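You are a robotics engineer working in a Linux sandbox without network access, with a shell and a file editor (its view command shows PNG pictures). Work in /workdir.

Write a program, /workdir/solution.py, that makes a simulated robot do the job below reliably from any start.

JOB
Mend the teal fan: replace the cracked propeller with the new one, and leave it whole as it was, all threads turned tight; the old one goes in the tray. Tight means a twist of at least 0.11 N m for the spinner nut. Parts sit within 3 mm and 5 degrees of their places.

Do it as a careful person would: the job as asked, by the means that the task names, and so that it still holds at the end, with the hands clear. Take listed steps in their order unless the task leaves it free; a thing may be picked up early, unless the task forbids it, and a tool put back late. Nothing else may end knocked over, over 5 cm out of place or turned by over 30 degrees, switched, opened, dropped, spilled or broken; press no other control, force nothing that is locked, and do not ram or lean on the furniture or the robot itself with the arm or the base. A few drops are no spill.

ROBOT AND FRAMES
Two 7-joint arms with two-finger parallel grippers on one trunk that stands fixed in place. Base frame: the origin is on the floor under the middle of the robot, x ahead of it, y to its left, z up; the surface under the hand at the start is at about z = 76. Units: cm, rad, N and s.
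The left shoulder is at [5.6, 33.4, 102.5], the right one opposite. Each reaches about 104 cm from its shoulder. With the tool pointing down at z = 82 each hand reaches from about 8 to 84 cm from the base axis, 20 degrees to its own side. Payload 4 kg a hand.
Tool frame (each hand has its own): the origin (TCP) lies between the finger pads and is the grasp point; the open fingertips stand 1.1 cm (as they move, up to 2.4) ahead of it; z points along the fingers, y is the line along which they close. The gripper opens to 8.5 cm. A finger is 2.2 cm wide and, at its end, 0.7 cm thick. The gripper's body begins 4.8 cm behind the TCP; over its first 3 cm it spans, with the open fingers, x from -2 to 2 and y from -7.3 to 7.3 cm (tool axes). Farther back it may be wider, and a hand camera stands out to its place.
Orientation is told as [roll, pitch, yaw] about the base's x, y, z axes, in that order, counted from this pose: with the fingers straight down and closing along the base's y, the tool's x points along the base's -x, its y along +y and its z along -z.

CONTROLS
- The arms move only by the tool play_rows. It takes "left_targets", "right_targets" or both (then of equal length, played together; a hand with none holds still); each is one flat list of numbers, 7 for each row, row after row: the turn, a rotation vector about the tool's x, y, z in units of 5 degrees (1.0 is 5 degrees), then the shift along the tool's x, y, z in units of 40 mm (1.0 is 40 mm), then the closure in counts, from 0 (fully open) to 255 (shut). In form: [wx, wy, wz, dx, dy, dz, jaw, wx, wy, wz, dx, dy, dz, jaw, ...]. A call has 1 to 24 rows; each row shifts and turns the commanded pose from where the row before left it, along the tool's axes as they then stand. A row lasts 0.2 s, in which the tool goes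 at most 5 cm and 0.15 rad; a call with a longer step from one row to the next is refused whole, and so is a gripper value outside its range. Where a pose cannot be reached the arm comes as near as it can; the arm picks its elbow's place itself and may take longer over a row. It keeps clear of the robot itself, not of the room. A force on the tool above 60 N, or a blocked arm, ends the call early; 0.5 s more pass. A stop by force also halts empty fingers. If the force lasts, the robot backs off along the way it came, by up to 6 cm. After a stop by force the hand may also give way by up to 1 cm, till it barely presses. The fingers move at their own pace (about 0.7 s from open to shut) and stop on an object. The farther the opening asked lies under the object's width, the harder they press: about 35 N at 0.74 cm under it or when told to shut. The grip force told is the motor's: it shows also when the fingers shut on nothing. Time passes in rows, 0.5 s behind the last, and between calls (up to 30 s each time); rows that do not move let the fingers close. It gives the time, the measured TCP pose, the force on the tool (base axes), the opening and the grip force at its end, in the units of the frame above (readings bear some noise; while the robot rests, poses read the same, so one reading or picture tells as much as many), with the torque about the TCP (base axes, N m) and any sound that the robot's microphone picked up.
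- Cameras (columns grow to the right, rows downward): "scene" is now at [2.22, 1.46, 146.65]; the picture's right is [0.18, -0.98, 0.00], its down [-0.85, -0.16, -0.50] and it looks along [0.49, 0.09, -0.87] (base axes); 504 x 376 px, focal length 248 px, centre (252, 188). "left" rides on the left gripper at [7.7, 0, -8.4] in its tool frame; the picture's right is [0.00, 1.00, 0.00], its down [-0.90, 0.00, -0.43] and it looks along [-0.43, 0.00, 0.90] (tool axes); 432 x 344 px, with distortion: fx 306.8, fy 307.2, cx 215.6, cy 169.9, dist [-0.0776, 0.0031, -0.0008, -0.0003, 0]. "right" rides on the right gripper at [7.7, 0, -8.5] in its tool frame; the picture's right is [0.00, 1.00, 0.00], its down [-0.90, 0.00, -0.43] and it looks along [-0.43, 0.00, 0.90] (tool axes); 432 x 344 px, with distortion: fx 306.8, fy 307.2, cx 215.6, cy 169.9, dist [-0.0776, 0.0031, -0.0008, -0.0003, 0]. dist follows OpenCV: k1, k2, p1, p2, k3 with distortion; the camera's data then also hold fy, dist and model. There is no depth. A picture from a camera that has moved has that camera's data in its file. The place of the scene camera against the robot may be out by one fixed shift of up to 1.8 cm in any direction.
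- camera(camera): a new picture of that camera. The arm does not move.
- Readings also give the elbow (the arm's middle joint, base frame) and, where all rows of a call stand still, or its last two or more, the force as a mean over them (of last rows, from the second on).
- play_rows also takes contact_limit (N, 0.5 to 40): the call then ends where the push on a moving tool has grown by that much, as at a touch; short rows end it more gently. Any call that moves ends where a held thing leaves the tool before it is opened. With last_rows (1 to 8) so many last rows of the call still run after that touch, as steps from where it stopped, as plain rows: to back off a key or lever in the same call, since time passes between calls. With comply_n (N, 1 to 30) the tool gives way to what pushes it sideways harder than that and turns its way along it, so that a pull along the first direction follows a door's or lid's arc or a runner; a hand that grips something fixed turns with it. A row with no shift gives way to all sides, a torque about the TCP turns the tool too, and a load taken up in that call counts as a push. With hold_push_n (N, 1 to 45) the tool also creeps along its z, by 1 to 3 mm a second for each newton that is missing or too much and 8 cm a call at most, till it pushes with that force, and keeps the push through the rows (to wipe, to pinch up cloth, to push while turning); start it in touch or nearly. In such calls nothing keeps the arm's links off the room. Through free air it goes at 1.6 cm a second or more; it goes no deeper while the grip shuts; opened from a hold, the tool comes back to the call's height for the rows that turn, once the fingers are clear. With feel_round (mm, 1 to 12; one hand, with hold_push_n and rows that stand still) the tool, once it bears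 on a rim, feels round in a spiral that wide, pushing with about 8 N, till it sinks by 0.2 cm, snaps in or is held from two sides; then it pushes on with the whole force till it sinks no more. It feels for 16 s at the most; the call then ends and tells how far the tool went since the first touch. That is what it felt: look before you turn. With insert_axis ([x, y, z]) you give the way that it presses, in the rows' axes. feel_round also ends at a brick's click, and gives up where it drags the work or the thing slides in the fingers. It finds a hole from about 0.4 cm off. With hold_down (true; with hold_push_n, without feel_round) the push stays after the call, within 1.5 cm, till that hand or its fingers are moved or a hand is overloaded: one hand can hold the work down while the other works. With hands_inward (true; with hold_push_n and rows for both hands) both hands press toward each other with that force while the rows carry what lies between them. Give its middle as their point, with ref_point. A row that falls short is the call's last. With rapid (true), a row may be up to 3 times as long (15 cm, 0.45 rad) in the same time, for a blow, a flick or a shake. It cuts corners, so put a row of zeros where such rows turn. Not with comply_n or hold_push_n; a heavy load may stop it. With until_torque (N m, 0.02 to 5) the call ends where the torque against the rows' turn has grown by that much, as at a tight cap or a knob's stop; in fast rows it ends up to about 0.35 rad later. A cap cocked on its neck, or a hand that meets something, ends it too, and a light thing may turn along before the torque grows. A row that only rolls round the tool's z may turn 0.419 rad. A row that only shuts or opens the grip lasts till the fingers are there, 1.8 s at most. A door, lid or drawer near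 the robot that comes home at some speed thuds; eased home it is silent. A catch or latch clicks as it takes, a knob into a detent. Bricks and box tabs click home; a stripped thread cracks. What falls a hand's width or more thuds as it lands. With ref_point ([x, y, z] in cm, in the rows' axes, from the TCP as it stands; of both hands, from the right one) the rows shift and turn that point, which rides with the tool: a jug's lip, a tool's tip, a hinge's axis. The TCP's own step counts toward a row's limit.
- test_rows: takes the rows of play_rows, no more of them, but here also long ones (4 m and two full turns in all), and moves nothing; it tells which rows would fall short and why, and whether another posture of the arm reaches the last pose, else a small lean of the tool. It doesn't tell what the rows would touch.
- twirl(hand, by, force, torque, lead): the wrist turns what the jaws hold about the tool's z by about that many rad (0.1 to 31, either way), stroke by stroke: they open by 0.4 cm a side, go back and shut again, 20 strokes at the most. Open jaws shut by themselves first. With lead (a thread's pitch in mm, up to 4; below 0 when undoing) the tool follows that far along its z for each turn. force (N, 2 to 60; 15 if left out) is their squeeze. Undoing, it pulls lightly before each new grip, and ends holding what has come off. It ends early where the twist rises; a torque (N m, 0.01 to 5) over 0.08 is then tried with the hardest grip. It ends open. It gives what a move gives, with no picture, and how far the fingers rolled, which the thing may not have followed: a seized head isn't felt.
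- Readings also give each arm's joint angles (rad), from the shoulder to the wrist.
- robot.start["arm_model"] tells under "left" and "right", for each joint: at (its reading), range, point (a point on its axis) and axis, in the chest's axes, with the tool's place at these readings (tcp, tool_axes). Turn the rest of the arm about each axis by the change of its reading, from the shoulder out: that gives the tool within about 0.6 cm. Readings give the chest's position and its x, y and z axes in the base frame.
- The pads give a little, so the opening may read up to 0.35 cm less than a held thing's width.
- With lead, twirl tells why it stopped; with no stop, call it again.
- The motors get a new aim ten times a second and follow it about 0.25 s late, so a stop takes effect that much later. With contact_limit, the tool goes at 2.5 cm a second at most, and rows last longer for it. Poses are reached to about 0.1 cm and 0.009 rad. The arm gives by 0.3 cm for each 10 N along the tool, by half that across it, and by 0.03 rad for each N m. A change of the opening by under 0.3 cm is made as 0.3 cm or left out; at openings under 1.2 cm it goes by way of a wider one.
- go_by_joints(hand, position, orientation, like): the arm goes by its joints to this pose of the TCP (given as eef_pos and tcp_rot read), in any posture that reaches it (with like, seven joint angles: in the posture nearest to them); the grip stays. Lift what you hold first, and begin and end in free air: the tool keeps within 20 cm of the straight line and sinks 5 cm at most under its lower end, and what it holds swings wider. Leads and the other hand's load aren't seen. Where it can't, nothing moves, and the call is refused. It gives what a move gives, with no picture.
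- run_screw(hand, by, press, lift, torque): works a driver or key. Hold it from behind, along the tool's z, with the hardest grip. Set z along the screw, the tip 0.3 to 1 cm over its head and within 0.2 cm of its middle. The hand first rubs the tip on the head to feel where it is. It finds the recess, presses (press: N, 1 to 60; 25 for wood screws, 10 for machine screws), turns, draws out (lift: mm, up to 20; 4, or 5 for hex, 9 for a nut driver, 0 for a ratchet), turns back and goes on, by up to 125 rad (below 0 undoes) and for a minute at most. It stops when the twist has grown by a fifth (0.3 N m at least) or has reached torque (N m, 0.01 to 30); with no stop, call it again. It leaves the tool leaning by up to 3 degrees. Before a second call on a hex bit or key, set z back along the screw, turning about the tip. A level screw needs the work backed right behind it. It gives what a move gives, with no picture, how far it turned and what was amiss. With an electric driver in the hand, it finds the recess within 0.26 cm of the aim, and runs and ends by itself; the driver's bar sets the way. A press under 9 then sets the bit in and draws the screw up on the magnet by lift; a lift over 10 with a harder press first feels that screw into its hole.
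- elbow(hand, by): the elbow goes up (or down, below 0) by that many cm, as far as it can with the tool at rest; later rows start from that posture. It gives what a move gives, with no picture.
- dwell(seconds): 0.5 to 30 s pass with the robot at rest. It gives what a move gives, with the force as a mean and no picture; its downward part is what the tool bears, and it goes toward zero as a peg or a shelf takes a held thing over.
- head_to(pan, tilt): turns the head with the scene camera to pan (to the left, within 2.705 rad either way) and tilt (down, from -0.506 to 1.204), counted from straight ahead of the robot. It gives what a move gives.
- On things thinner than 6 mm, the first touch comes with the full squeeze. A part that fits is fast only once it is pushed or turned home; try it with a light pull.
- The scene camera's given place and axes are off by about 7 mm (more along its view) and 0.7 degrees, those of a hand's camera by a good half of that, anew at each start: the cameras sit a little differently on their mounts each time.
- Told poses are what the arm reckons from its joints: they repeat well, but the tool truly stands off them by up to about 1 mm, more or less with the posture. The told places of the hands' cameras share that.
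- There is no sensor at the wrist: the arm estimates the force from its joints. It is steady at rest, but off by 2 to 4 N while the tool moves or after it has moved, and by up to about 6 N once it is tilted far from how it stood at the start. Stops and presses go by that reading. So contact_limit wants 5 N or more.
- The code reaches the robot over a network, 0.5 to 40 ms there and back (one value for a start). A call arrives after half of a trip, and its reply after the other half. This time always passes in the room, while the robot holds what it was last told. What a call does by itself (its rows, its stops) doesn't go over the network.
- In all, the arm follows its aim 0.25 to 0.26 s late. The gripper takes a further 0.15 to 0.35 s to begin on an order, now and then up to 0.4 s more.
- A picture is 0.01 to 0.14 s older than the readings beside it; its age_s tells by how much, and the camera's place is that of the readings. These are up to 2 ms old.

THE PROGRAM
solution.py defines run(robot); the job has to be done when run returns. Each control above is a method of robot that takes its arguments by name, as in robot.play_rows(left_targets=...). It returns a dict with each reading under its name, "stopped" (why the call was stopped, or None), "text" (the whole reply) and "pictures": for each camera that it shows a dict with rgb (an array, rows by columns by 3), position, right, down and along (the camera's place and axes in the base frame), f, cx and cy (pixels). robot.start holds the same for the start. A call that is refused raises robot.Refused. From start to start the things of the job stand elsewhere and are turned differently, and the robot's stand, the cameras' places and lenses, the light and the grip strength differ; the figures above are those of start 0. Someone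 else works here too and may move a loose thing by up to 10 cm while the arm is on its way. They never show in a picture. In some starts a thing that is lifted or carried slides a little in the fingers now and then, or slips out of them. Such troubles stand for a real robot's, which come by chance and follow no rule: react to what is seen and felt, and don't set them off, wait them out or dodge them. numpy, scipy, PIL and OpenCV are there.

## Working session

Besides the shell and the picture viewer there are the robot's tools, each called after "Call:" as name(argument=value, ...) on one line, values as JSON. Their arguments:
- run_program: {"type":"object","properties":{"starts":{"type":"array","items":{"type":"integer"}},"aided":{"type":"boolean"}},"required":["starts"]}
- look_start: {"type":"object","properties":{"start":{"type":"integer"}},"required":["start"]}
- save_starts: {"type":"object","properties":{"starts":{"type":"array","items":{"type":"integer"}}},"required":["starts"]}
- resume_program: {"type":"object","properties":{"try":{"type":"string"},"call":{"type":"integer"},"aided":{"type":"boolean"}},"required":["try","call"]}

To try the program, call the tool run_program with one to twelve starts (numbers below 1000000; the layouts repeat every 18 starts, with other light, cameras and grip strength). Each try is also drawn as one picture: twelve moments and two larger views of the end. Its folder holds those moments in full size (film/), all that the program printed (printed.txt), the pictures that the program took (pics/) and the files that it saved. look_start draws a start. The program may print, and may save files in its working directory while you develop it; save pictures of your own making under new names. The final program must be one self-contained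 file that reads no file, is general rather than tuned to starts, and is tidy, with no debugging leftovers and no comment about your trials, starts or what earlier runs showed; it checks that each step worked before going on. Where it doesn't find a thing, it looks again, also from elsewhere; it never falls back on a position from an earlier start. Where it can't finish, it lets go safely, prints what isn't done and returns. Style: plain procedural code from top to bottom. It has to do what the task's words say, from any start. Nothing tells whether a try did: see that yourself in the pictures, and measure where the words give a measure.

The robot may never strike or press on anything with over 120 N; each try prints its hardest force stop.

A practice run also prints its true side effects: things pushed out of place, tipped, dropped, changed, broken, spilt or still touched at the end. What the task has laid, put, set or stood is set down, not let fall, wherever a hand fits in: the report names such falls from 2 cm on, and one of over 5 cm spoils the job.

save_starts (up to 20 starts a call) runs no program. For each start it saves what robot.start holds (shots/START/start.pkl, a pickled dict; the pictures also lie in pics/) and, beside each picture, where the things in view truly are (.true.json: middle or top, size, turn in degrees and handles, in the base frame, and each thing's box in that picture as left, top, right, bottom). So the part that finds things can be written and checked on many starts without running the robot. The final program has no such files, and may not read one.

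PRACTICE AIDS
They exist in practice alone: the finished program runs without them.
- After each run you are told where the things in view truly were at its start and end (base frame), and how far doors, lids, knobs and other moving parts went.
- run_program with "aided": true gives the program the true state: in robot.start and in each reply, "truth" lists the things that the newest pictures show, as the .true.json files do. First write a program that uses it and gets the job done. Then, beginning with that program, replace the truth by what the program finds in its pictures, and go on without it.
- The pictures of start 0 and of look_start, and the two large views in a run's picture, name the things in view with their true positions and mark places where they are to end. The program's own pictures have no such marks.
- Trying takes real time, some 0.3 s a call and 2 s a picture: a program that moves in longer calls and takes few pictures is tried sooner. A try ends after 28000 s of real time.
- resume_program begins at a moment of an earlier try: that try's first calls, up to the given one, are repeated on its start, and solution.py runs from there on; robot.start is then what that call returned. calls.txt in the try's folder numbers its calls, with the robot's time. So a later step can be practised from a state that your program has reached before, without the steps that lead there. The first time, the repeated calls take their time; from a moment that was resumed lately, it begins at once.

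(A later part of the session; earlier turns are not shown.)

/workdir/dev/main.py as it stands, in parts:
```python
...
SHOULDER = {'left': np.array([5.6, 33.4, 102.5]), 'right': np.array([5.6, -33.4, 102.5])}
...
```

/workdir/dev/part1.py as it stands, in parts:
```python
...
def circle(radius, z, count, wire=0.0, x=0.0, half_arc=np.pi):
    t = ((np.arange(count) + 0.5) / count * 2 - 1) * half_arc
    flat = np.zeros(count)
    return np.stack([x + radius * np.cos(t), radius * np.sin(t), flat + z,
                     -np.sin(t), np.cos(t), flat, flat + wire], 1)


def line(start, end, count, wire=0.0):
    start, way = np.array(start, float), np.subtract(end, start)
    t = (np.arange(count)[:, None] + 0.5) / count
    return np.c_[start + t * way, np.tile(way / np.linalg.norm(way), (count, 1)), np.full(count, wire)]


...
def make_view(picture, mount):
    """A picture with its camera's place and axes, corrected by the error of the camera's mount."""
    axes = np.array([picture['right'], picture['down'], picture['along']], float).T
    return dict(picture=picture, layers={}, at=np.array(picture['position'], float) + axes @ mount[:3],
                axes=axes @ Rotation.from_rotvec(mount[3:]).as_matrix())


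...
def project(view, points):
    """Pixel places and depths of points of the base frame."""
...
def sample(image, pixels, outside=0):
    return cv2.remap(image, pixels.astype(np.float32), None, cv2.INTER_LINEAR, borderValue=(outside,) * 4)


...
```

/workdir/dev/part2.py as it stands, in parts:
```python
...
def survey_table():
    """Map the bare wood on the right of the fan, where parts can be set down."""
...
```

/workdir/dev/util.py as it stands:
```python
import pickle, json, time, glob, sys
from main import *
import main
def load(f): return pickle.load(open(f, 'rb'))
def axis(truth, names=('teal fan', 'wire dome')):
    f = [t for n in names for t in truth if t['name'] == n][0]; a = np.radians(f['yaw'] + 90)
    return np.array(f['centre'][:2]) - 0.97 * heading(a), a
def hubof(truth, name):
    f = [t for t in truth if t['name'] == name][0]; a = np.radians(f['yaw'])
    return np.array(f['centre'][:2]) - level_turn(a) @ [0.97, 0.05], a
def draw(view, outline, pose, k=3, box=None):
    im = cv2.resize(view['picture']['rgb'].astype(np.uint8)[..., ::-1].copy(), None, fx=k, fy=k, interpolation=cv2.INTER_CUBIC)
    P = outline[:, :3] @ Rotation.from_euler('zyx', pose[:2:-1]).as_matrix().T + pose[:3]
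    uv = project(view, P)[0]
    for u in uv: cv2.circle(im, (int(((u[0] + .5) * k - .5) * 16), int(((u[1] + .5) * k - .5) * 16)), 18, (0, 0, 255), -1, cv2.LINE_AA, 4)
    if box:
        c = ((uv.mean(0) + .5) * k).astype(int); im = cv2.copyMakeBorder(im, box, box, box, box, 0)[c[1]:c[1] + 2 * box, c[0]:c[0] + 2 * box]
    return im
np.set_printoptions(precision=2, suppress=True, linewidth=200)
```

Call:
run_program(starts=[6,7,1], aided=true)

```text
start 6: the program ran to its end; ended at 36 s after 12 calls; force stops 0; side effects: none; picture: runs/021_start6/film.png
truly, at the start (base frame, cm): teal fan middle [37.1, -16.5, 84.8], turned -83.0 degrees; new propeller middle [40.0, -47.3, 77.5], turned 139.0 degrees; wire dome middle [37.1, -16.5, 94.5], turned -83.0 degrees; spinner nut middle [36.2, -16.6, 93.4], turned -83.0 degrees; push-on clip middle [48.8, -15.1, 93.3], turned -83.0 degrees; push-on clip middle [28.6, -6.5, 93.3], turned -83.0 degrees; push-on clip middle [31.2, -28.3, 93.3], turned -83.0 degrees; cracked propeller middle [36.3, -17.6, 90.7], turned -83.0 degrees; tray top [32.3, 11.0, 76.4], turned -84.0 degrees; test block lid middle [52.2, 20.0, 79.0], turned to -0.0 degrees (shut 0.0, open 100.0); tray middle [32.3, 11.0, 77.7], turned -84.0 degrees; quick-connect test block middle [53.0, 20.0, 78.1], turned -90.0 degrees; teal fan leaflet middle [70.9, -11.0, 89.3], turned -93.0 degrees
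truly, at the end (base frame, cm): teal fan middle [37.1, -16.5, 84.8], turned -83.0 degrees; new propeller middle [40.0, -47.3, 77.5], turned 139.0 degrees; wire dome middle [37.1, -16.5, 94.5], turned -83.0 degrees; spinner nut middle [36.2, -16.6, 93.4], turned -83.0 degrees; push-on clip middle [48.8, -15.1, 93.3], turned -83.0 degrees; push-on clip middle [28.6, -6.5, 93.3], turned -83.0 degrees; push-on clip middle [31.2, -28.3, 93.3], turned -83.0 degrees; cracked propeller middle [36.3, -17.6, 90.7], turned -83.0 degrees; tray top [32.3, 11.0, 76.4], turned -84.0 degrees; new white capacitor middle [48.1, 43.7, 76.9], turned -70.0 degrees; new black capacitor middle [55.3, 46.9, 76.9], turned -20.0 degrees; capacitor meter middle [58.0, 55.0, 78.3], turned -90.0 degrees; red motor lead middle [70.5, -54.7, 83.2]; test block lid middle [52.2, 20.0, 79.0], turned to -0.0 degrees (shut 0.0, open 100.0); fan head middle [76.9, -55.4, 86.1], turned to 0.1 degrees (shut 0.0, open 35.0); quick-connect test block middle [53.0, 20.0, 78.1], turned -90.0 degrees
truly, parts that move: test block lid turns from 0 (shut) to 100 (open) degrees: -0 at the start, -0 to -0 on the way, -0 at the end; fan head turns from 0 (shut) to 35 (open) degrees: 0.1 at the start, 0.1 to 0.1 on the way, 0.1 at the end; meter test key slides from 0 (shut) to 2 (open) mm: -0 at the start, -0 to -0 on the way, -0 at the end
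start right 0.0 [41.62, -34.89, 114.22] [0.0, 0.0, 0.0] [1.995, -0.518, 1.388, 1.471, 0.518, 1.747, 2.609] sw 48 [0.0, 0.0, 0.0] 
go right 8.7 [44.01, -45.01, 111.98] [-0.002, 0.002, -1.573] [-1.141, 0.565, -1.497, 1.363, 0.567, 1.709, 1.312] sw 48 [0.4, 0.1, 0.1] []
elbow-4 right 9.9 [44.02, -44.98, 111.97] [-0.002, 0.002, -1.573] [-1.126, 0.703, -1.705, 1.365, 0.719, 1.815, 1.157] sw 62 [-0.6, 1.9, 1.0] []
elbow+8 right 12.0 [44.02, -45.0, 111.98] [-0.002, 0.002, -1.573] [-1.004, 0.344, -1.014, 1.368, 0.29, 1.588, 1.59] sw 24 [-0.4, 0.4, 0.6] []
go right 14.0 [44.03, -45.03, 111.95] [-0.002, 0.003, -1.573] [-1.143, 0.565, -1.496, 1.365, 0.565, 1.707, 1.314] sw 48 [-0.2, 0.6, 0.2] []
still right 16.6 [44.03, -45.02, 111.95] [-0.002, 0.002, -1.573] [-1.141, 0.564, -1.494, 1.365, 0.565, 1.707, 1.316] sw 48 [-0.2, 0.7, 0.3] []
downup right 19.9 [43.98, -44.99, 112.03] [-0.002, 0.002, -1.573] [-1.143, 0.56, -1.492, 1.363, 0.562, 1.707, 1.318] sw 47 [0.4, 0.0, -0.3] []
start left 0.0 [45.62, 5.28, 115.78] [0.0, 0.0, -0.002] [0.469, 0.443, -0.267, 0.944, 0.115, 1.766, 2.454] sw 11 [0.0, 0.0, 0.0] 
go left 24.7 [43.98, 45.01, 111.97] [0.002, -0.002, 1.571] [-1.141, 0.564, -1.497, 1.367, 0.569, 1.709, 1.312] sw 47 [2.4, 1.5, -1.3] []
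elbow-4 left 25.9 [44.01, 45.01, 111.99] [0.0, 0.0, 1.571] [-1.126, 0.703, -1.707, 1.367, 0.723, 1.813, 1.157] sw 62 [-0.2, 1.7, -0.6] []
elbow+8 left 28.0 [44.0, 45.0, 112.01] [0.0, 0.0, 1.571] [-0.997, 0.337, -0.998, 1.37, 0.283, 1.585, 1.6] sw 23 [0.1, 2.6, -0.7] []
go left 30.0 [44.05, 45.03, 112.0] [0.002, -0.002, 1.572] [-1.138, 0.565, -1.496, 1.363, 0.571, 1.709, 1.311] sw 47 [1.4, 2.7, -2.0] []
still left 32.6 [44.01, 45.0, 112.05] [0.003, -0.002, 1.572] [-1.14, 0.564, -1.496, 1.363, 0.569, 1.709, 1.312] sw 47 [1.4, 3.3, -1.8] []
downup left 35.9 [44.01, 44.97, 111.99] [0.0, -0.002, 1.572] [-1.141, 0.562, -1.497, 1.367, 0.567, 1.705, 1.312] sw 47 [-1.3, 1.5, -1.3] []

start 7: the program ran to its end; ended at 41 s after 12 calls; force stops 0; side effects: none; picture: runs/021_start7/film.png
truly, at the start (base frame, cm): teal fan middle [34.6, -21.4, 84.8], turned -96.0 degrees; new propeller middle [40.6, -51.3, 77.5], turned 1.0 degrees; wire dome middle [34.6, -21.4, 94.5], turned -96.0 degrees; push-on clip middle [46.3, -22.6, 93.3], turned -96.0 degrees; push-on clip middle [28.4, -9.7, 93.3], turned -96.0 degrees; push-on clip middle [26.2, -31.6, 93.3], turned -96.0 degrees; cracked propeller middle [33.5, -22.3, 90.7], turned -96.0 degrees; tray top [32.5, 9.3, 76.4], turned -90.0 degrees; teal fan leaflet middle [71.3, -8.5, 89.3], turned -92.0 degrees; tray middle [32.5, 9.3, 77.7], turned -90.0 degrees; test block lid middle [52.2, 20.0, 79.0], turned to -0.0 degrees (shut 0.0, open 100.0); quick-connect test block middle [53.0, 20.0, 78.1], turned -90.0 degrees
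truly, at the end (base frame, cm): teal fan middle [34.6, -21.4, 84.8], turned -96.0 degrees; new propeller middle [40.6, -51.3, 77.5], turned 1.0 degrees; wire dome middle [34.6, -21.4, 94.5], turned -96.0 degrees; push-on clip middle [46.3, -22.6, 93.3], turned -96.0 degrees; push-on clip middle [28.4, -9.7, 93.3], turned -96.0 degrees; push-on clip middle [26.2, -31.6, 93.3], turned -96.0 degrees; cracked propeller middle [33.5, -22.3, 90.7], turned -96.0 degrees; tray top [32.5, 9.3, 76.4], turned -90.0 degrees; meter test key middle [50.8, 55.0, 79.8], slid to -0.0 (shut 0.0, open 0.2); new white capacitor middle [48.1, 43.7, 76.9], turned -70.0 degrees; new black capacitor middle [55.3, 46.9, 76.9], turned -20.0 degrees; capacitor meter middle [58.0, 55.0, 78.3], turned -90.0 degrees; red motor lead middle [70.5, -54.7, 83.2]; test block lid middle [52.2, 20.0, 79.0], turned to -0.0 degrees (shut 0.0, open 100.0); fan head middle [76.9, -55.4, 86.1], turned to 0.1 degrees (shut 0.0, open 35.0); quick-connect test block middle [53.0, 20.0, 78.1], turned -90.0 degrees
truly, parts that move: test block lid turns from 0 (shut) to 100 (open) degrees: -0 at the start, -0 to -0 on the way, -0 at the end; fan head turns from 0 (shut) to 35 (open) degrees: 0.1 at the start, 0.1 to 0.1 on the way, 0.1 at the end; meter test key slides from 0 (shut) to 2 (open) mm: -0 at the start, -0 to -0 on the way, -0 at the end
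start right 0.0 [30.57, -34.27, 120.88] [0.0, 0.0, 0.0] [-1.117, -0.197, -0.773, 1.443, -0.143, 1.838, -2.826] sw -19 [0.0, 0.0, 0.0] 
go right 12.6 [43.96, -44.96, 112.0] [0.0, -0.002, -1.572] [-1.143, 0.565, -1.503, 1.368, 0.572, 1.707, 1.309] sw 48 [0.8, 0.3, 0.2] []
elbow-4 right 13.8 [43.99, -44.97, 112.0] [0.0, -0.002, -1.571] [-1.126, 0.702, -1.705, 1.368, 0.721, 1.813, 1.157] sw 62 [0.0, 0.8, 1.1] []
elbow+8 right 15.9 [43.99, -44.98, 112.02] [0.0, -0.002, -1.572] [-1.009, 0.344, -1.025, 1.37, 0.295, 1.587, 1.587] sw 24 [0.6, 1.1, 0.6] []
go right 17.9 [44.0, -45.04, 111.97] [-0.003, 0.0, -1.574] [-1.141, 0.567, -1.499, 1.365, 0.569, 1.709, 1.311] sw 48 [-0.7, 0.4, 0.0] []
still right 20.4 [44.02, -44.99, 111.98] [-0.004, 0.0, -1.572] [-1.14, 0.565, -1.497, 1.365, 0.569, 1.709, 1.311] sw 48 [-0.6, 0.2, -0.3] []
downup right 23.7 [43.95, -44.98, 112.04] [-0.002, 0.0, -1.571] [-1.143, 0.562, -1.497, 1.367, 0.567, 1.707, 1.314] sw 47 [0.3, -1.0, 0.2] []
start left 0.0 [45.18, -8.63, 108.54] [0.0, -0.001, 0.0] [0.885, 0.661, 0.183, 0.789, -0.113, 1.696, 2.388] sw -5 [0.0, 0.0, 0.0] 
go left 29.6 [44.01, 45.0, 111.99] [0.0, 0.0, 1.566] [-1.143, 0.565, -1.501, 1.365, 0.569, 1.707, 1.318] sw 48 [2.6, -0.8, -0.6] []
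elbow-4 left 30.7 [44.01, 44.98, 111.98] [0.0, 0.002, 1.566] [-1.124, 0.709, -1.71, 1.367, 0.724, 1.817, 1.159] sw 63 [0.6, 0.5, 0.7] []
elbow+8 left 32.9 [44.01, 44.97, 111.97] [0.002, 0.0, 1.573] [-0.997, 0.339, -0.998, 1.37, 0.283, 1.585, 1.597] sw 23 [1.6, 2.0, -0.3] []
go left 34.8 [43.99, 45.01, 112.0] [0.002, 0.0, 1.573] [-1.143, 0.564, -1.499, 1.365, 0.569, 1.707, 1.312] sw 48 [0.7, 0.4, -0.5] []
still left 37.3 [43.99, 45.0, 112.01] [0.002, 0.0, 1.573] [-1.143, 0.564, -1.497, 1.365, 0.567, 1.707, 1.312] sw 47 [0.7, 0.3, -0.5] []
downup left 40.6 [43.99, 45.0, 112.05] [0.0, 0.0, 1.573] [-1.143, 0.56, -1.494, 1.365, 0.565, 1.705, 1.314] sw 47 [1.0, 0.6, -0.4] []

start 1: the program ran to its end; ended at 39 s after 12 calls; force stops 0; side effects: none; picture: runs/021_start1/film.png
truly, at the start (base frame, cm): teal fan middle [43.1, -18.6, 84.8], turned -87.0 degrees; new propeller middle [42.4, -47.3, 77.5], turned 136.0 degrees; wire dome middle [43.1, -18.6, 94.5], turned -87.0 degrees; spinner nut middle [42.1, -18.6, 93.4], turned -87.0 degrees; push-on clip middle [54.8, -18.0, 93.3], turned -87.0 degrees; push-on clip middle [35.3, -7.9, 93.3], turned -87.0 degrees; push-on clip middle [36.3, -29.9, 93.3], turned -87.0 degrees; cracked propeller middle [42.2, -19.6, 90.7], turned -87.0 degrees; tray top [37.7, 12.3, 76.4], turned -95.0 degrees; tray middle [37.7, 12.3, 77.7], turned -95.0 degrees; teal fan leaflet middle [75.9, -5.5, 89.3], turned -88.0 degrees; test block lid middle [57.2, 20.0, 79.0], turned to -0.0 degrees (shut 0.0, open 100.0)
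truly, at the end (base frame, cm): teal fan middle [43.1, -18.6, 84.8], turned -87.0 degrees; new propeller middle [42.4, -47.3, 77.5], turned 136.0 degrees; wire dome middle [43.1, -18.6, 94.5], turned -87.0 degrees; push-on clip middle [54.8, -18.0, 93.3], turned -87.0 degrees; push-on clip middle [35.3, -7.9, 93.3], turned -87.0 degrees; push-on clip middle [36.3, -29.9, 93.3], turned -87.0 degrees; cracked propeller middle [42.2, -19.6, 90.7], turned -87.0 degrees; tray top [37.7, 12.3, 76.4], turned -95.0 degrees; new white capacitor middle [53.1, 43.7, 76.9], turned -70.0 degrees; new black capacitor middle [60.3, 46.9, 76.9], turned -20.0 degrees; capacitor meter middle [63.0, 55.0, 78.3], turned -90.0 degrees; insulating tape middle [52.0, 65.0, 76.9], turned -90.0 degrees; test block lid middle [57.2, 20.0, 79.0], turned to -0.0 degrees (shut 0.0, open 100.0); red motor lead middle [75.5, -54.7, 83.2]
truly, parts that move: test block lid turns from 0 (shut) to 100 (open) degrees: -0 at the start, -0 to -0 on the way, -0 at the end
start right 0.0 [41.45, -43.97, 116.1] [0.0, -0.002, 0.002] [0.646, 0.236, 1.26, 1.368, -0.227, 1.696, -2.562] sw -22 [0.0, 0.0, 0.0] 
go right 11.9 [44.01, -45.02, 111.98] [0.001, 0.002, -1.569] [-1.147, 0.559, -1.492, 1.367, 0.56, 1.698, 1.323] sw 47 [0.3, 0.8, 0.9] []
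elbow-4 right 13.1 [44.03, -45.0, 111.97] [0.001, 0.002, -1.571] [-1.127, 0.707, -1.71, 1.367, 0.723, 1.813, 1.157] sw 63 [0.0, 0.5, 1.3] []
elbow+8 right 15.2 [44.02, -44.98, 111.99] [0.0, 0.0, -1.569] [-1.002, 0.34, -1.007, 1.37, 0.286, 1.585, 1.599] sw 23 [0.6, 0.7, 0.3] []
go right 17.1 [43.97, -45.02, 112.02] [-0.002, 0.004, -1.571] [-1.145, 0.565, -1.497, 1.363, 0.565, 1.707, 1.316] sw 48 [0.7, 0.2, 0.3] []
still right 19.6 [43.97, -45.01, 112.01] [-0.002, 0.004, -1.571] [-1.143, 0.564, -1.496, 1.363, 0.565, 1.707, 1.318] sw 48 [0.6, 0.3, 0.4] []
downup right 23.0 [43.99, -44.98, 112.02] [-0.002, 0.004, -1.571] [-1.141, 0.562, -1.491, 1.363, 0.562, 1.705, 1.319] sw 47 [1.2, 0.2, 0.9] []
start left 0.0 [45.96, -1.18, 114.9] [0.0, 0.0, -0.002] [0.588, 0.569, -0.29, 0.768, 0.161, 1.819, 2.349] sw 14 [0.0, 0.0, 0.0] 
go left 28.0 [43.99, 45.01, 112.01] [-0.002, 0.002, 1.568] [-1.147, 0.564, -1.503, 1.367, 0.567, 1.705, 1.318] sw 48 [-0.1, -1.3, -2.1] []
elbow-4 left 29.2 [44.02, 44.96, 112.03] [-0.002, 0.002, 1.566] [-1.126, 0.709, -1.714, 1.367, 0.726, 1.817, 1.157] sw 63 [0.4, -1.4, -1.5] []
elbow+8 left 31.3 [43.99, 45.01, 112.02] [0.0, 0.002, 1.568] [-1.012, 0.344, -1.023, 1.37, 0.29, 1.587, 1.595] sw 24 [1.9, -1.6, -2.1] []
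go left 33.3 [44.03, 45.01, 111.98] [0.004, 0.0, 1.567] [-1.138, 0.567, -1.497, 1.363, 0.571, 1.71, 1.316] sw 48 [0.1, -1.7, -2.6] []
still left 35.8 [44.04, 44.99, 111.98] [0.004, 0.0, 1.567] [-1.138, 0.565, -1.496, 1.363, 0.571, 1.71, 1.316] sw 48 [0.2, -1.7, -2.7] []
downup left 39.1 [44.03, 44.97, 112.02] [0.004, 0.0, 1.567] [-1.138, 0.564, -1.494, 1.363, 0.567, 1.709, 1.318] sw 47 [1.0, 0.4, -1.3] []
```

```bash
cd /workdir/dev && cat > t10.py <<'E'
from util import *
tiles=[]
for d in sorted(glob.glob('../runs/020_start*'))+sorted(glob.glob('../runs/017_start*')):
    fs=sorted(glob.glob(d+'/*survey_table.pkl'))
    if not fs: continue
    ims=[]
    for f in fs[:2]:
        D=load(f); v=make_view(D['pic'],D['mount'])
        x,y=np.meshgrid(np.arange(100,10,-0.25),np.arange(10,-110,-0.25),indexing='ij')
        P=np.stack([x,y,np.full_like(x,76)],-1)
        ims.append(sample(v['picture']['rgb'].astype(np.uint8),project(v,P)[0]))
    fan=D['fan']
    im=np.where(((y>fan[1]-40)&(ims[0].sum(2)>0)|(ims[1].sum(2)==0))[...,None],ims[0],ims[1]).copy()
    px=lambda p:(int((10-p[1])*4),int((100-p[0])*4))
    for X in (30,40,50,60,70): cv2.line(im,px((X,10)),px((X,-110)),(255,255,255),1); cv2.putText(im,str(X),px((X,-102)),0,0.4,(255,255,0))
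    cv2.circle(im,px(fan),55,(0,255,0),1)
    for r in (32,61): cv2.circle(im,px(SHOULDER['right']),r*4,(255,0,255),1)
    cv2.putText(im,d[-7:],(5,15),0,0.5,(255,255,0))
    tiles.append(im[...,::-1])
print(len(tiles))
tiles=tiles[:12]
cv2.imwrite('../v/maps.png',np.vstack([np.hstack(tiles[i:i+4]) for i in range(0,12,4)]))
E
python3 t10.py
```

```text
15
```

View /workdir/v/maps.png

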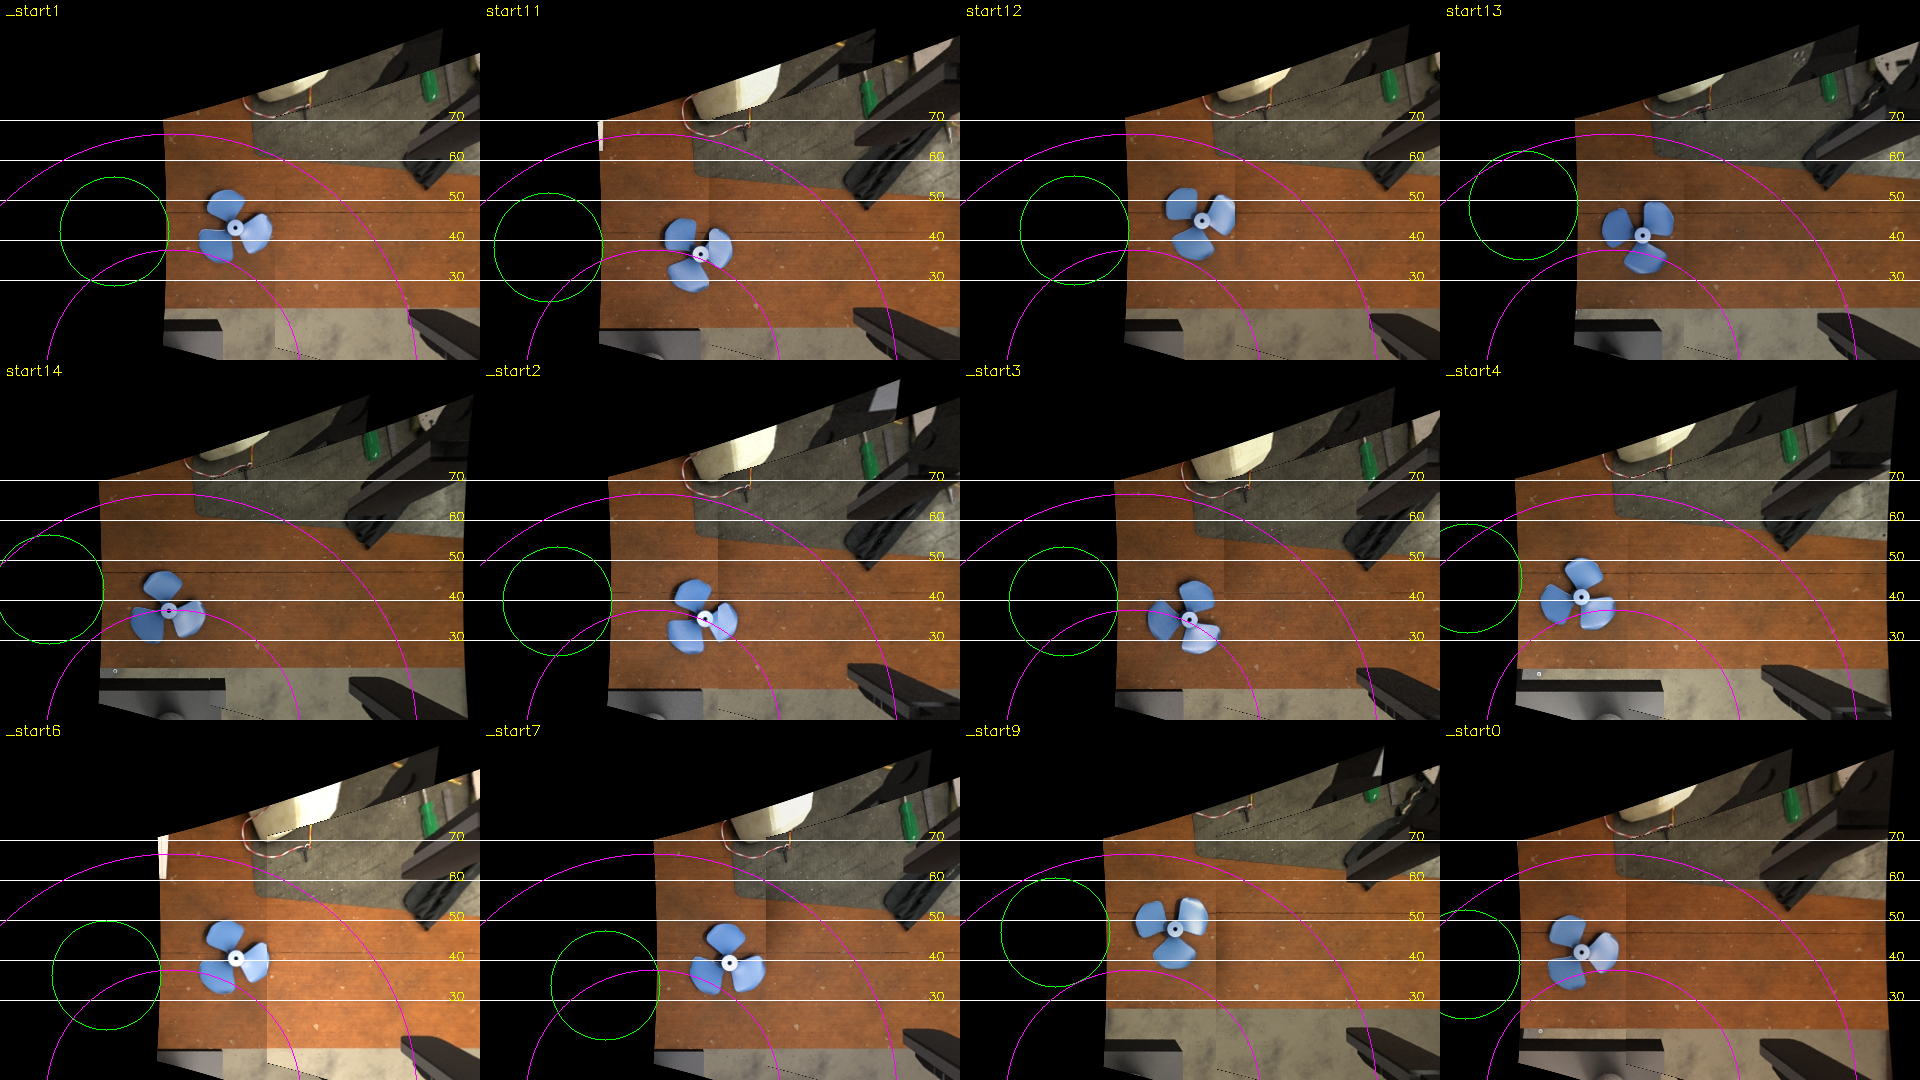

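```bash
cd /workdir/dev && cat > t11.py <<'E'
from util import *
for d in sorted(sum([glob.glob(f'../runs/{n}_start*') for n in sys.argv[1:]],[])):
    last={}; out=[]
    for f in sorted(glob.glob(d+'/*.pkl')):
        D=load(f)
        for t in D['truth'] or []:
            if t['name'] in ('tray','teal fan','new propeller') and 'centre' in t:
                c=np.array(t['centre'])
                if t['name'] in last and np.linalg.norm(c-last[t['name']])>0.7 and not (t['name']=='new propeller' and c[2]>78): out.append(f"{f.split('/')[-1][:-4]} {t['name']} {c-last[t['name']]}")
                last[t['name']]=c
    print(d,out)
E
python3 t11.py 017 020; grep -h "slid" ../runs/020_start*/printed.txt | awk '{for(i=1;i<=NF;i++) if($i=="slid" && $(i+1)>0.2) print}' | cut -c1-200 | head -30; grep -h Setback ../runs/020_start11/printed.txt | head
```

```text
../runs/017_start0 []
../runs/017_start10 []
../runs/017_start15 []
../runs/017_start5 []
../runs/020_start1 []
../runs/020_start11 []
../runs/020_start12 []
../runs/020_start13 []
../runs/020_start14 []
../runs/020_start2 []
../runs/020_start3 []
../runs/020_start4 []
../runs/020_start6 []
../runs/020_start7 []
../runs/020_start8 []
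../runs/020_start9 []
    [878s #249] look_in_hand 060_right_look_in_hand score 0.6 slid 0.92 in hand [-0.03  0.05  6.92] pose [ 42.41 -18.69  94.77] err [-0.02 -0.09  0.27] yawerr 0.1 tilt 0
    [110s #64] look_in_hand 023_right_look_in_hand score 0.65 slid 0.29 in hand [ 0.12 -0.22  2.7 ] pose [ 33.43 -20.33  92.3 ] err [-0.07  0.17 -0.  ] yawerr 0.0 tilt 0
    [73s #45] look_in_hand 020_right_look_in_hand score 0.63 slid 0.22 in hand [0.25 0.05 2.79] pose [ 52.55 -14.28  92.3 ] err [ 0.15  0.02 -0.  ] yawerr 0.0 tilt 0
    [105s #63] look_in_hand 023_right_look_in_hand score 0.63 slid 0.23 in hand [ 0.05 -0.18  2.74] pose [ 34.75 -27.58  92.3 ] err [-0.15  0.12  0.  ] yawerr 0.0 tilt 0
    [75s #45] look_in_hand 020_right_look_in_hand score 0.65 slid 0.25 in hand [ 0.22 -0.01  2.79] pose [58.34  2.22 92.3 ] err [0.14 0.02 0.  ] yawerr 0.0 tilt 0
    [74s #45] look_in_hand 020_right_look_in_hand score 0.66 slid 0.21 in hand [0.15 0.07 2.84] pose [ 59.21 -10.32  92.3 ] err [ 0.21 -0.02 -0.  ] yawerr 0.0 tilt 0
    [106s #63] look_in_hand 023_right_look_in_hand score 0.62 slid 0.29 in hand [ 0.17 -0.22  2.79] pose [ 43.57 -26.02  92.3 ] err [-0.23  0.18  0.  ] yawerr 0.0 tilt 0
Setback: the cracked propeller has slipped out of the fingers
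Setback: the cracked propeller isn't to be seen
Setback: the cracked propeller isn't where it was
Setback: the cracked propeller isn't where it was
Setback: the cracked propeller isn't where it was
Setback: the cracked propeller isn't where it was
Setback: the cracked propeller isn't where it was
Setback: the cracked propeller isn't where it was
Setback: the cracked propeller isn't where it was
Setback: the cracked propeller isn't where it was
```

```bash
cd /workdir && ls runs/020_start3 | grep -v pkl; ls runs/020_start3/film | head -20; ls runs/020_start3/pics | head -5; grep -n "twirl" runs/020_start3/printed.txt | cut -c1-330; grep -n "touch\|heard" runs/020_start3/printed.txt | tail -22 | cut -c1-250
```

```text
calls.txt
film
film.png
job_0.state
job_107.state
job_140.state
job_169.state
job_194.state
job_230.state
job_255.state
job_277.state
job_300.state
job_323.state
job_364.state
job_37.state
job_54.state
job_72.state
job_90.state
pics
printed.txt
solution.py
00_0s.png
01_24s.png
02_48s.png
03_84s.png
04_109s.png
05_156s.png
06_201s.png
07_440s.png
08_549s.png
09_807s.png
10_945s.png
11_1087s.png
000_left.json
000_left.png
000_right.json
000_right.png
000_scene.json
36:    [259s #120] twirl right [39.79, -15.93, 95.33] [-0.012, 0.007, -1.29] w 5.08 F [0.0, 0.8, 1.4] fingers rolled: -7.4 | strokes: 4 STOP=None
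37:    [303s #122] twirl right [39.74, -15.92, 95.41] [0.005, -0.001, -0.171] w 5.04 F [-0.6, 0.9, 1.3] fingers rolled: -7.4 | strokes: 4 STOP=None
38:    [344s #124] twirl right [39.79, -15.91, 95.7] [-0.005, -0.007, 0.943] w 4.99 F [0.6, 2.3, 0.9] fingers rolled: -7.4 | strokes: 3 STOP=None
39:    [397s #126] twirl right [39.77, -15.92, 95.77] [0.0, -0.002, -1.082] w 4.93 F [-0.5, 0.7, 0.4] fingers rolled: -7.4 | strokes: 4 STOP=None
40:    [440s #128] twirl right [39.77, -15.95, 95.97] [0.002, -0.004, 0.044] w 4.93 F [-0.9, -0.4, -1.9] fingers rolled: -7.4 | strokes: 4 STOP=None
41:    [462s #130] twirl right [39.8, -15.99, 96.54] [-0.002, 0.002, 1.265] w 3.28 F [-0.3, 0.5, 0.4] fingers rolled: -4.363 | strokes: 2 | stopped: it has come off its thread and is still held STOP=it has come off its thread and is still 
69:    [655s #214] twirl right [39.8, -15.92, 95.85] [0.012, -0.01, 2.768] w 4.93 F [-1.7, -0.6, -0.6] fingers rolled: 7.4 | strokes: 4 STOP=None
70:    [691s #216] twirl right [39.78, -15.9, 95.73] [0.007, 0.009, 1.644] w 4.93 F [-1.3, 1.0, -0.3] fingers rolled: 7.4 | strokes: 4 STOP=None
71:    [736s #218] twirl right [39.79, -15.91, 95.48] [-0.004, 0.002, -2.616] w 4.93 F [-1.3, 0.4, 0.5] fingers rolled: 7.4 | strokes: 4 STOP=None
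72:    [772s #220] twirl right [39.78, -15.95, 95.48] [-0.005, 0.005, 2.543] w 4.93 F [-0.4, -0.3, -0.1] fingers rolled: 7.4 | strokes: 4 STOP=None
73:    [807s #222] twirl right [39.74, -15.93, 95.15] [-0.01, -0.004, 1.426] w 4.93 F [-2.8, 1.1, -0.3] fingers rolled: 7.4 | strokes: 4 STOP=None
74:    [832s #224] twirl right [39.78, -15.91, 95.2] [-0.001, -0.005, -2.379] w 4.93 F [-0.9, 0.7, 1.2] fingers rolled: 0.367 | strokes: 2 | stopped: the twist at the wrist rose to the torque asked for STOP=the twist at the wrist rose to the torqu
9:    [77s #46] play_rows right [52.31, -14.29, 97.36] [-0.002, -0.002, -3.016] w 1.87 F [-0.8, 0.6, -1.3] heard: pop 
11:    [89s #51] play_rows right [58.22, -39.27, 78.73] [-0.002, -0.002, -3.007] w 1.87 F [-2.2, 0.7, 1.0] stopped in row 14 (right hand): touch 
16:    [109s #64] play_rows right [35.02, -27.72, 97.24] [-0.001, 0.002, -1.964] w 1.85 F [-0.8, -0.6, -0.3] heard: pop 
18:    [121s #69] play_rows right [52.22, -44.6, 78.67] [-0.001, 0.002, -1.964] w 1.85 F [-1.6, -0.2, -0.2] stopped in row 15 (right hand): touch 
23:    [142s #82] play_rows right [32.14, -5.99, 97.25] [0.0, -0.001, -0.914] w 1.85 F [-1.4, 0.0, -1.2] heard: pop 
25:    [156s #87] play_rows right [65.98, -40.96, 78.68] [0.0, 0.0, -0.914] w 1.85 F [-1.7, 0.9, -0.1] stopped in row 16 (right hand): touch 
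31:    [191s #104] play_rows right [37.03, -72.45, 82.36] [-0.003, -0.005, -3.007] w 4.4 F [0.1, 0.0, -0.3] stopped in row 13 (right hand): touch 
43:    [481s #137] play_rows right [48.98, -55.37, 79.0] [-0.003, 0.002, -2.398] w 3.28 F [-0.6, 1.5, 0.2] stopped in row 13 (right hand): touch 
50:    [530s #162] play_rows left [31.35, 19.64, 80.68] [-0.002, 0.004, 2.398] w 3.72 F [-0.8, 0.7, 0.7] stopped in row 13 (left hand): touch 
58:    [578s #188] play_rows right [39.79, -15.93, 93.42] [-0.005, -0.002, 2.874] w 3.76 F [-0.5, 1.6, -0.2] stopped in row 21 (right hand): touch 
67:    [621s #213] play_rows right [39.82, -15.88, 95.95] [0.006, -0.007, -2.4] w 3.28 F [-1.1, 0.2, -0.3] stopped in row 13 (right hand): touch 
82:    [880s #249] play_rows right [39.78, -15.89, 98.17] [0.004, -0.005, -3.007] w 4.4 F [0.6, 1.2, 0.9] stopped in row 19 (right hand): touch 
92:    [923s #274] play_rows right [52.49, -14.18, 95.29] [0.002, 0.003, -3.009] w 1.87 F [-0.8, 0.5, 0.9] stopped in row 15 (right hand): touch 
94:    [926s #275] play_rows right [52.46, -14.19, 94.69] [-0.002, 0.009, -3.009] w 1.85 F [-4.5, 0.0, 0.9] heard: snap | stopped in row 16 (right hand): touch 
101:    [963s #297] play_rows right [35.0, -27.74, 95.18] [0.002, 0.0, -1.965] w 1.85 F [-1.2, 0.4, 0.3] stopped in row 14 (right hand): touch 
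103:    [965s #298] play_rows right [35.01, -27.77, 95.02] [0.003, 0.0, -1.965] w 1.85 F [-0.8, -0.2, 0.3] heard: snap | stopped in row 8 (right hand): touch 
110:    [1005s #320] play_rows right [32.01, -5.95, 95.23] [-0.002, 0.002, -0.916] w 1.85 F [-1.0, 1.3, 2.0] stopped in row 15 (right hand): touch 
112:    [1008s #321] play_rows right [32.01, -5.97, 95.06] [0.004, -0.002, -0.914] w 1.85 F [-0.6, 2.2, 1.7] heard: snap | stopped in row 9 (right hand): touch 
```

```bash
cd /workdir && grep -n -B6 -A8 "slipped" runs/020_start11/printed.txt | cut -c1-260 | head -40; grep -n -B6 -A4 "slid 0.92" runs/020_start12/printed.txt | cut -c1-260; cat runs/020_start11/calls.txt | sed -n 150,175p
```

```text
45-[489s #140] STEP scrap ['cracked propeller']
46-    [496s #144] find_tray [32.5  19.25 79.4   0.    0.    0.  ] true [[32.4, 19.5, 77.7]]
47-    [503s #148] measure_fan left 037_left_measure_fan score 0.63 fan [38.08 -7.21] -2.82 err [-0.05 -0.06] 0.2 tilt 0
48-    [510s #152] pin_down cracked propeller 038_left_reach_for score 0.66 pose [38.11 -7.22 89.22] err [ 0.01 -0.09  0.02] yawerr -1.0 tilt 0
49-    [516s #156] look_in_hand 039_left_look_in_hand score 0.56 slid 0.05 in hand [-0.05  0.    4.31] pose [38.13 -7.18 89.22] err [0.03 0.05 0.02] yawerr -1.0 tilt 0
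50-    [520s #157] play_rows left [38.15, -7.18, 97.43] [0.0, 0.002, 2.398] w 1.87 F [1.1, -2.4, 0.0] stopped in row 16 (left hand): the held thing left the tool; the commanded pose is now the measured one 
51:Setback: the cracked propeller has slipped out of the fingers
52-    [528s #163] find_tray [32.25 19.25 79.4   0.    0.    0.  ] true [[32.4, 19.5, 77.7]]
53-    [531s #165] pin_down cracked propeller 041_left_find score 0.21 NONE pose [40.55  0.42 76.  ] err [  2.42   7.55 -13.2 ] yawerr -5.0 tilt 0
54-    [533s #167] pin_down cracked propeller 042_left_find score 0.13 NONE pose [27.75 -8.78 76.  ] err [-10.38  -1.65 -13.2 ] yawerr -5.0 tilt 0
55-    [542s #173] pin_down cracked propeller 045_left_find score 0.28 NONE pose [35.35 -1.58 76.  ] err [ -2.78   5.55 -13.2 ] yawerr -5.0 tilt 0
56-Setback: the cracked propeller isn't to be seen
57-    [554s #186] find_tray [32.25 19.   79.4   0.    0.    0.  ] true [[32.4, 19.5, 77.7]]
58-    [556s #188] pin_down cracked propeller 051_left_find score 0.23 NONE pose [40.55  0.42 76.  ] err [  2.42   7.55 -13.2 ] yawerr -5.0 tilt 0
59-    [559s #190] pin_down cracked propeller 052_left_find score 0.11 NONE pose [27.35 -8.78 76.  ] err [-10.78  -1.65 -13.2 ] yawerr -5.0 tilt 0
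75-    [847s #232] measure_fan right 055_right_measure_fan score 0.58 fan [ 42.47 -18.55] 10.24 err [0.03 0.02] 0.2 tilt 0
76-    [847s #232] sits_right True spinner nut score 0.76 off [-0.02  0.02 -0.12] pose [ 42.46 -18.53  92.08] err [-0.04 -0.03 -0.12] yawerr 0.0 tilt 0
77-[847s #232] STEP put_on ['dome']
78-    [854s #236] measure_fan right 057_right_measure_fan score 0.58 fan [ 42.47 -18.55] 10.24 err [0.03 0.02] 0.2 tilt 0
79-    [862s #240] pin_down dome 058_right_reach_for score 0.88 pose [ 42.05 -75.48  76.  ] err [0.02 0.06 0.1 ] yawerr -0.1 tilt 0
80-    [868s #244] look_in_hand 059_right_look_in_hand score 0.72 slid 0.04 in hand [ 0.01 -0.    6.31] pose [ 42.02 -75.49  76.01] err [-0.02  0.04  0.11] yawerr -0.0 tilt 0
81:    [878s #249] look_in_hand 060_right_look_in_hand score 0.6 slid 0.92 in hand [-0.03  0.05  6.92] pose [ 42.41 -18.69  94.77] err [-0.02 -0.09  0.27] yawerr 0.1 tilt 0
82-    [883s #251] play_rows right [42.55, -18.53, 98.73] [-0.002, -0.002, -2.892] w 4.4 F [-0.3, -0.5, 1.0] stopped in row 18 (right hand): touch 
83-    [883s #251] lower_onto dome off [ 0.05 -0.03  0.03]
84-    [893s #257] measure_fan right 062_right_measure_fan score 0.75 fan [ 42.56 -18.54] 10.29 err [0.11 0.03] 0.3 tilt 0
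85-    [893s #257] sits_right True dome score 0.86 off [-0.01 -0.02 -0.01] pose [ 42.55 -18.55  91.77] err [ 0.   -0.08  0.07] yawerr 0.3 tilt 0
150 508.5 s play_rows
151 510.0 s play_rows
152 510.0 s camera
153 511.9 s play_rows
154 514.6 s play_rows
155 516.5 s play_rows
156 516.5 s camera
157 520.1 s play_rows
158 521.6 s dwell
159 522.9 s play_rows
160 524.6 s play_rows
161 525.7 s play_rows
162 528.0 s play_rows
163 528.1 s camera
164 530.8 s play_rows
165 530.8 s camera
166 533.4 s play_rows
167 533.4 s camera
168 536.9 s play_rows
169 537.0 s camera
170 539.1 s play_rows
171 539.1 s camera
172 541.5 s play_rows
173 541.5 s camera
174 542.3 s camera
175 543.7 s head_to
```

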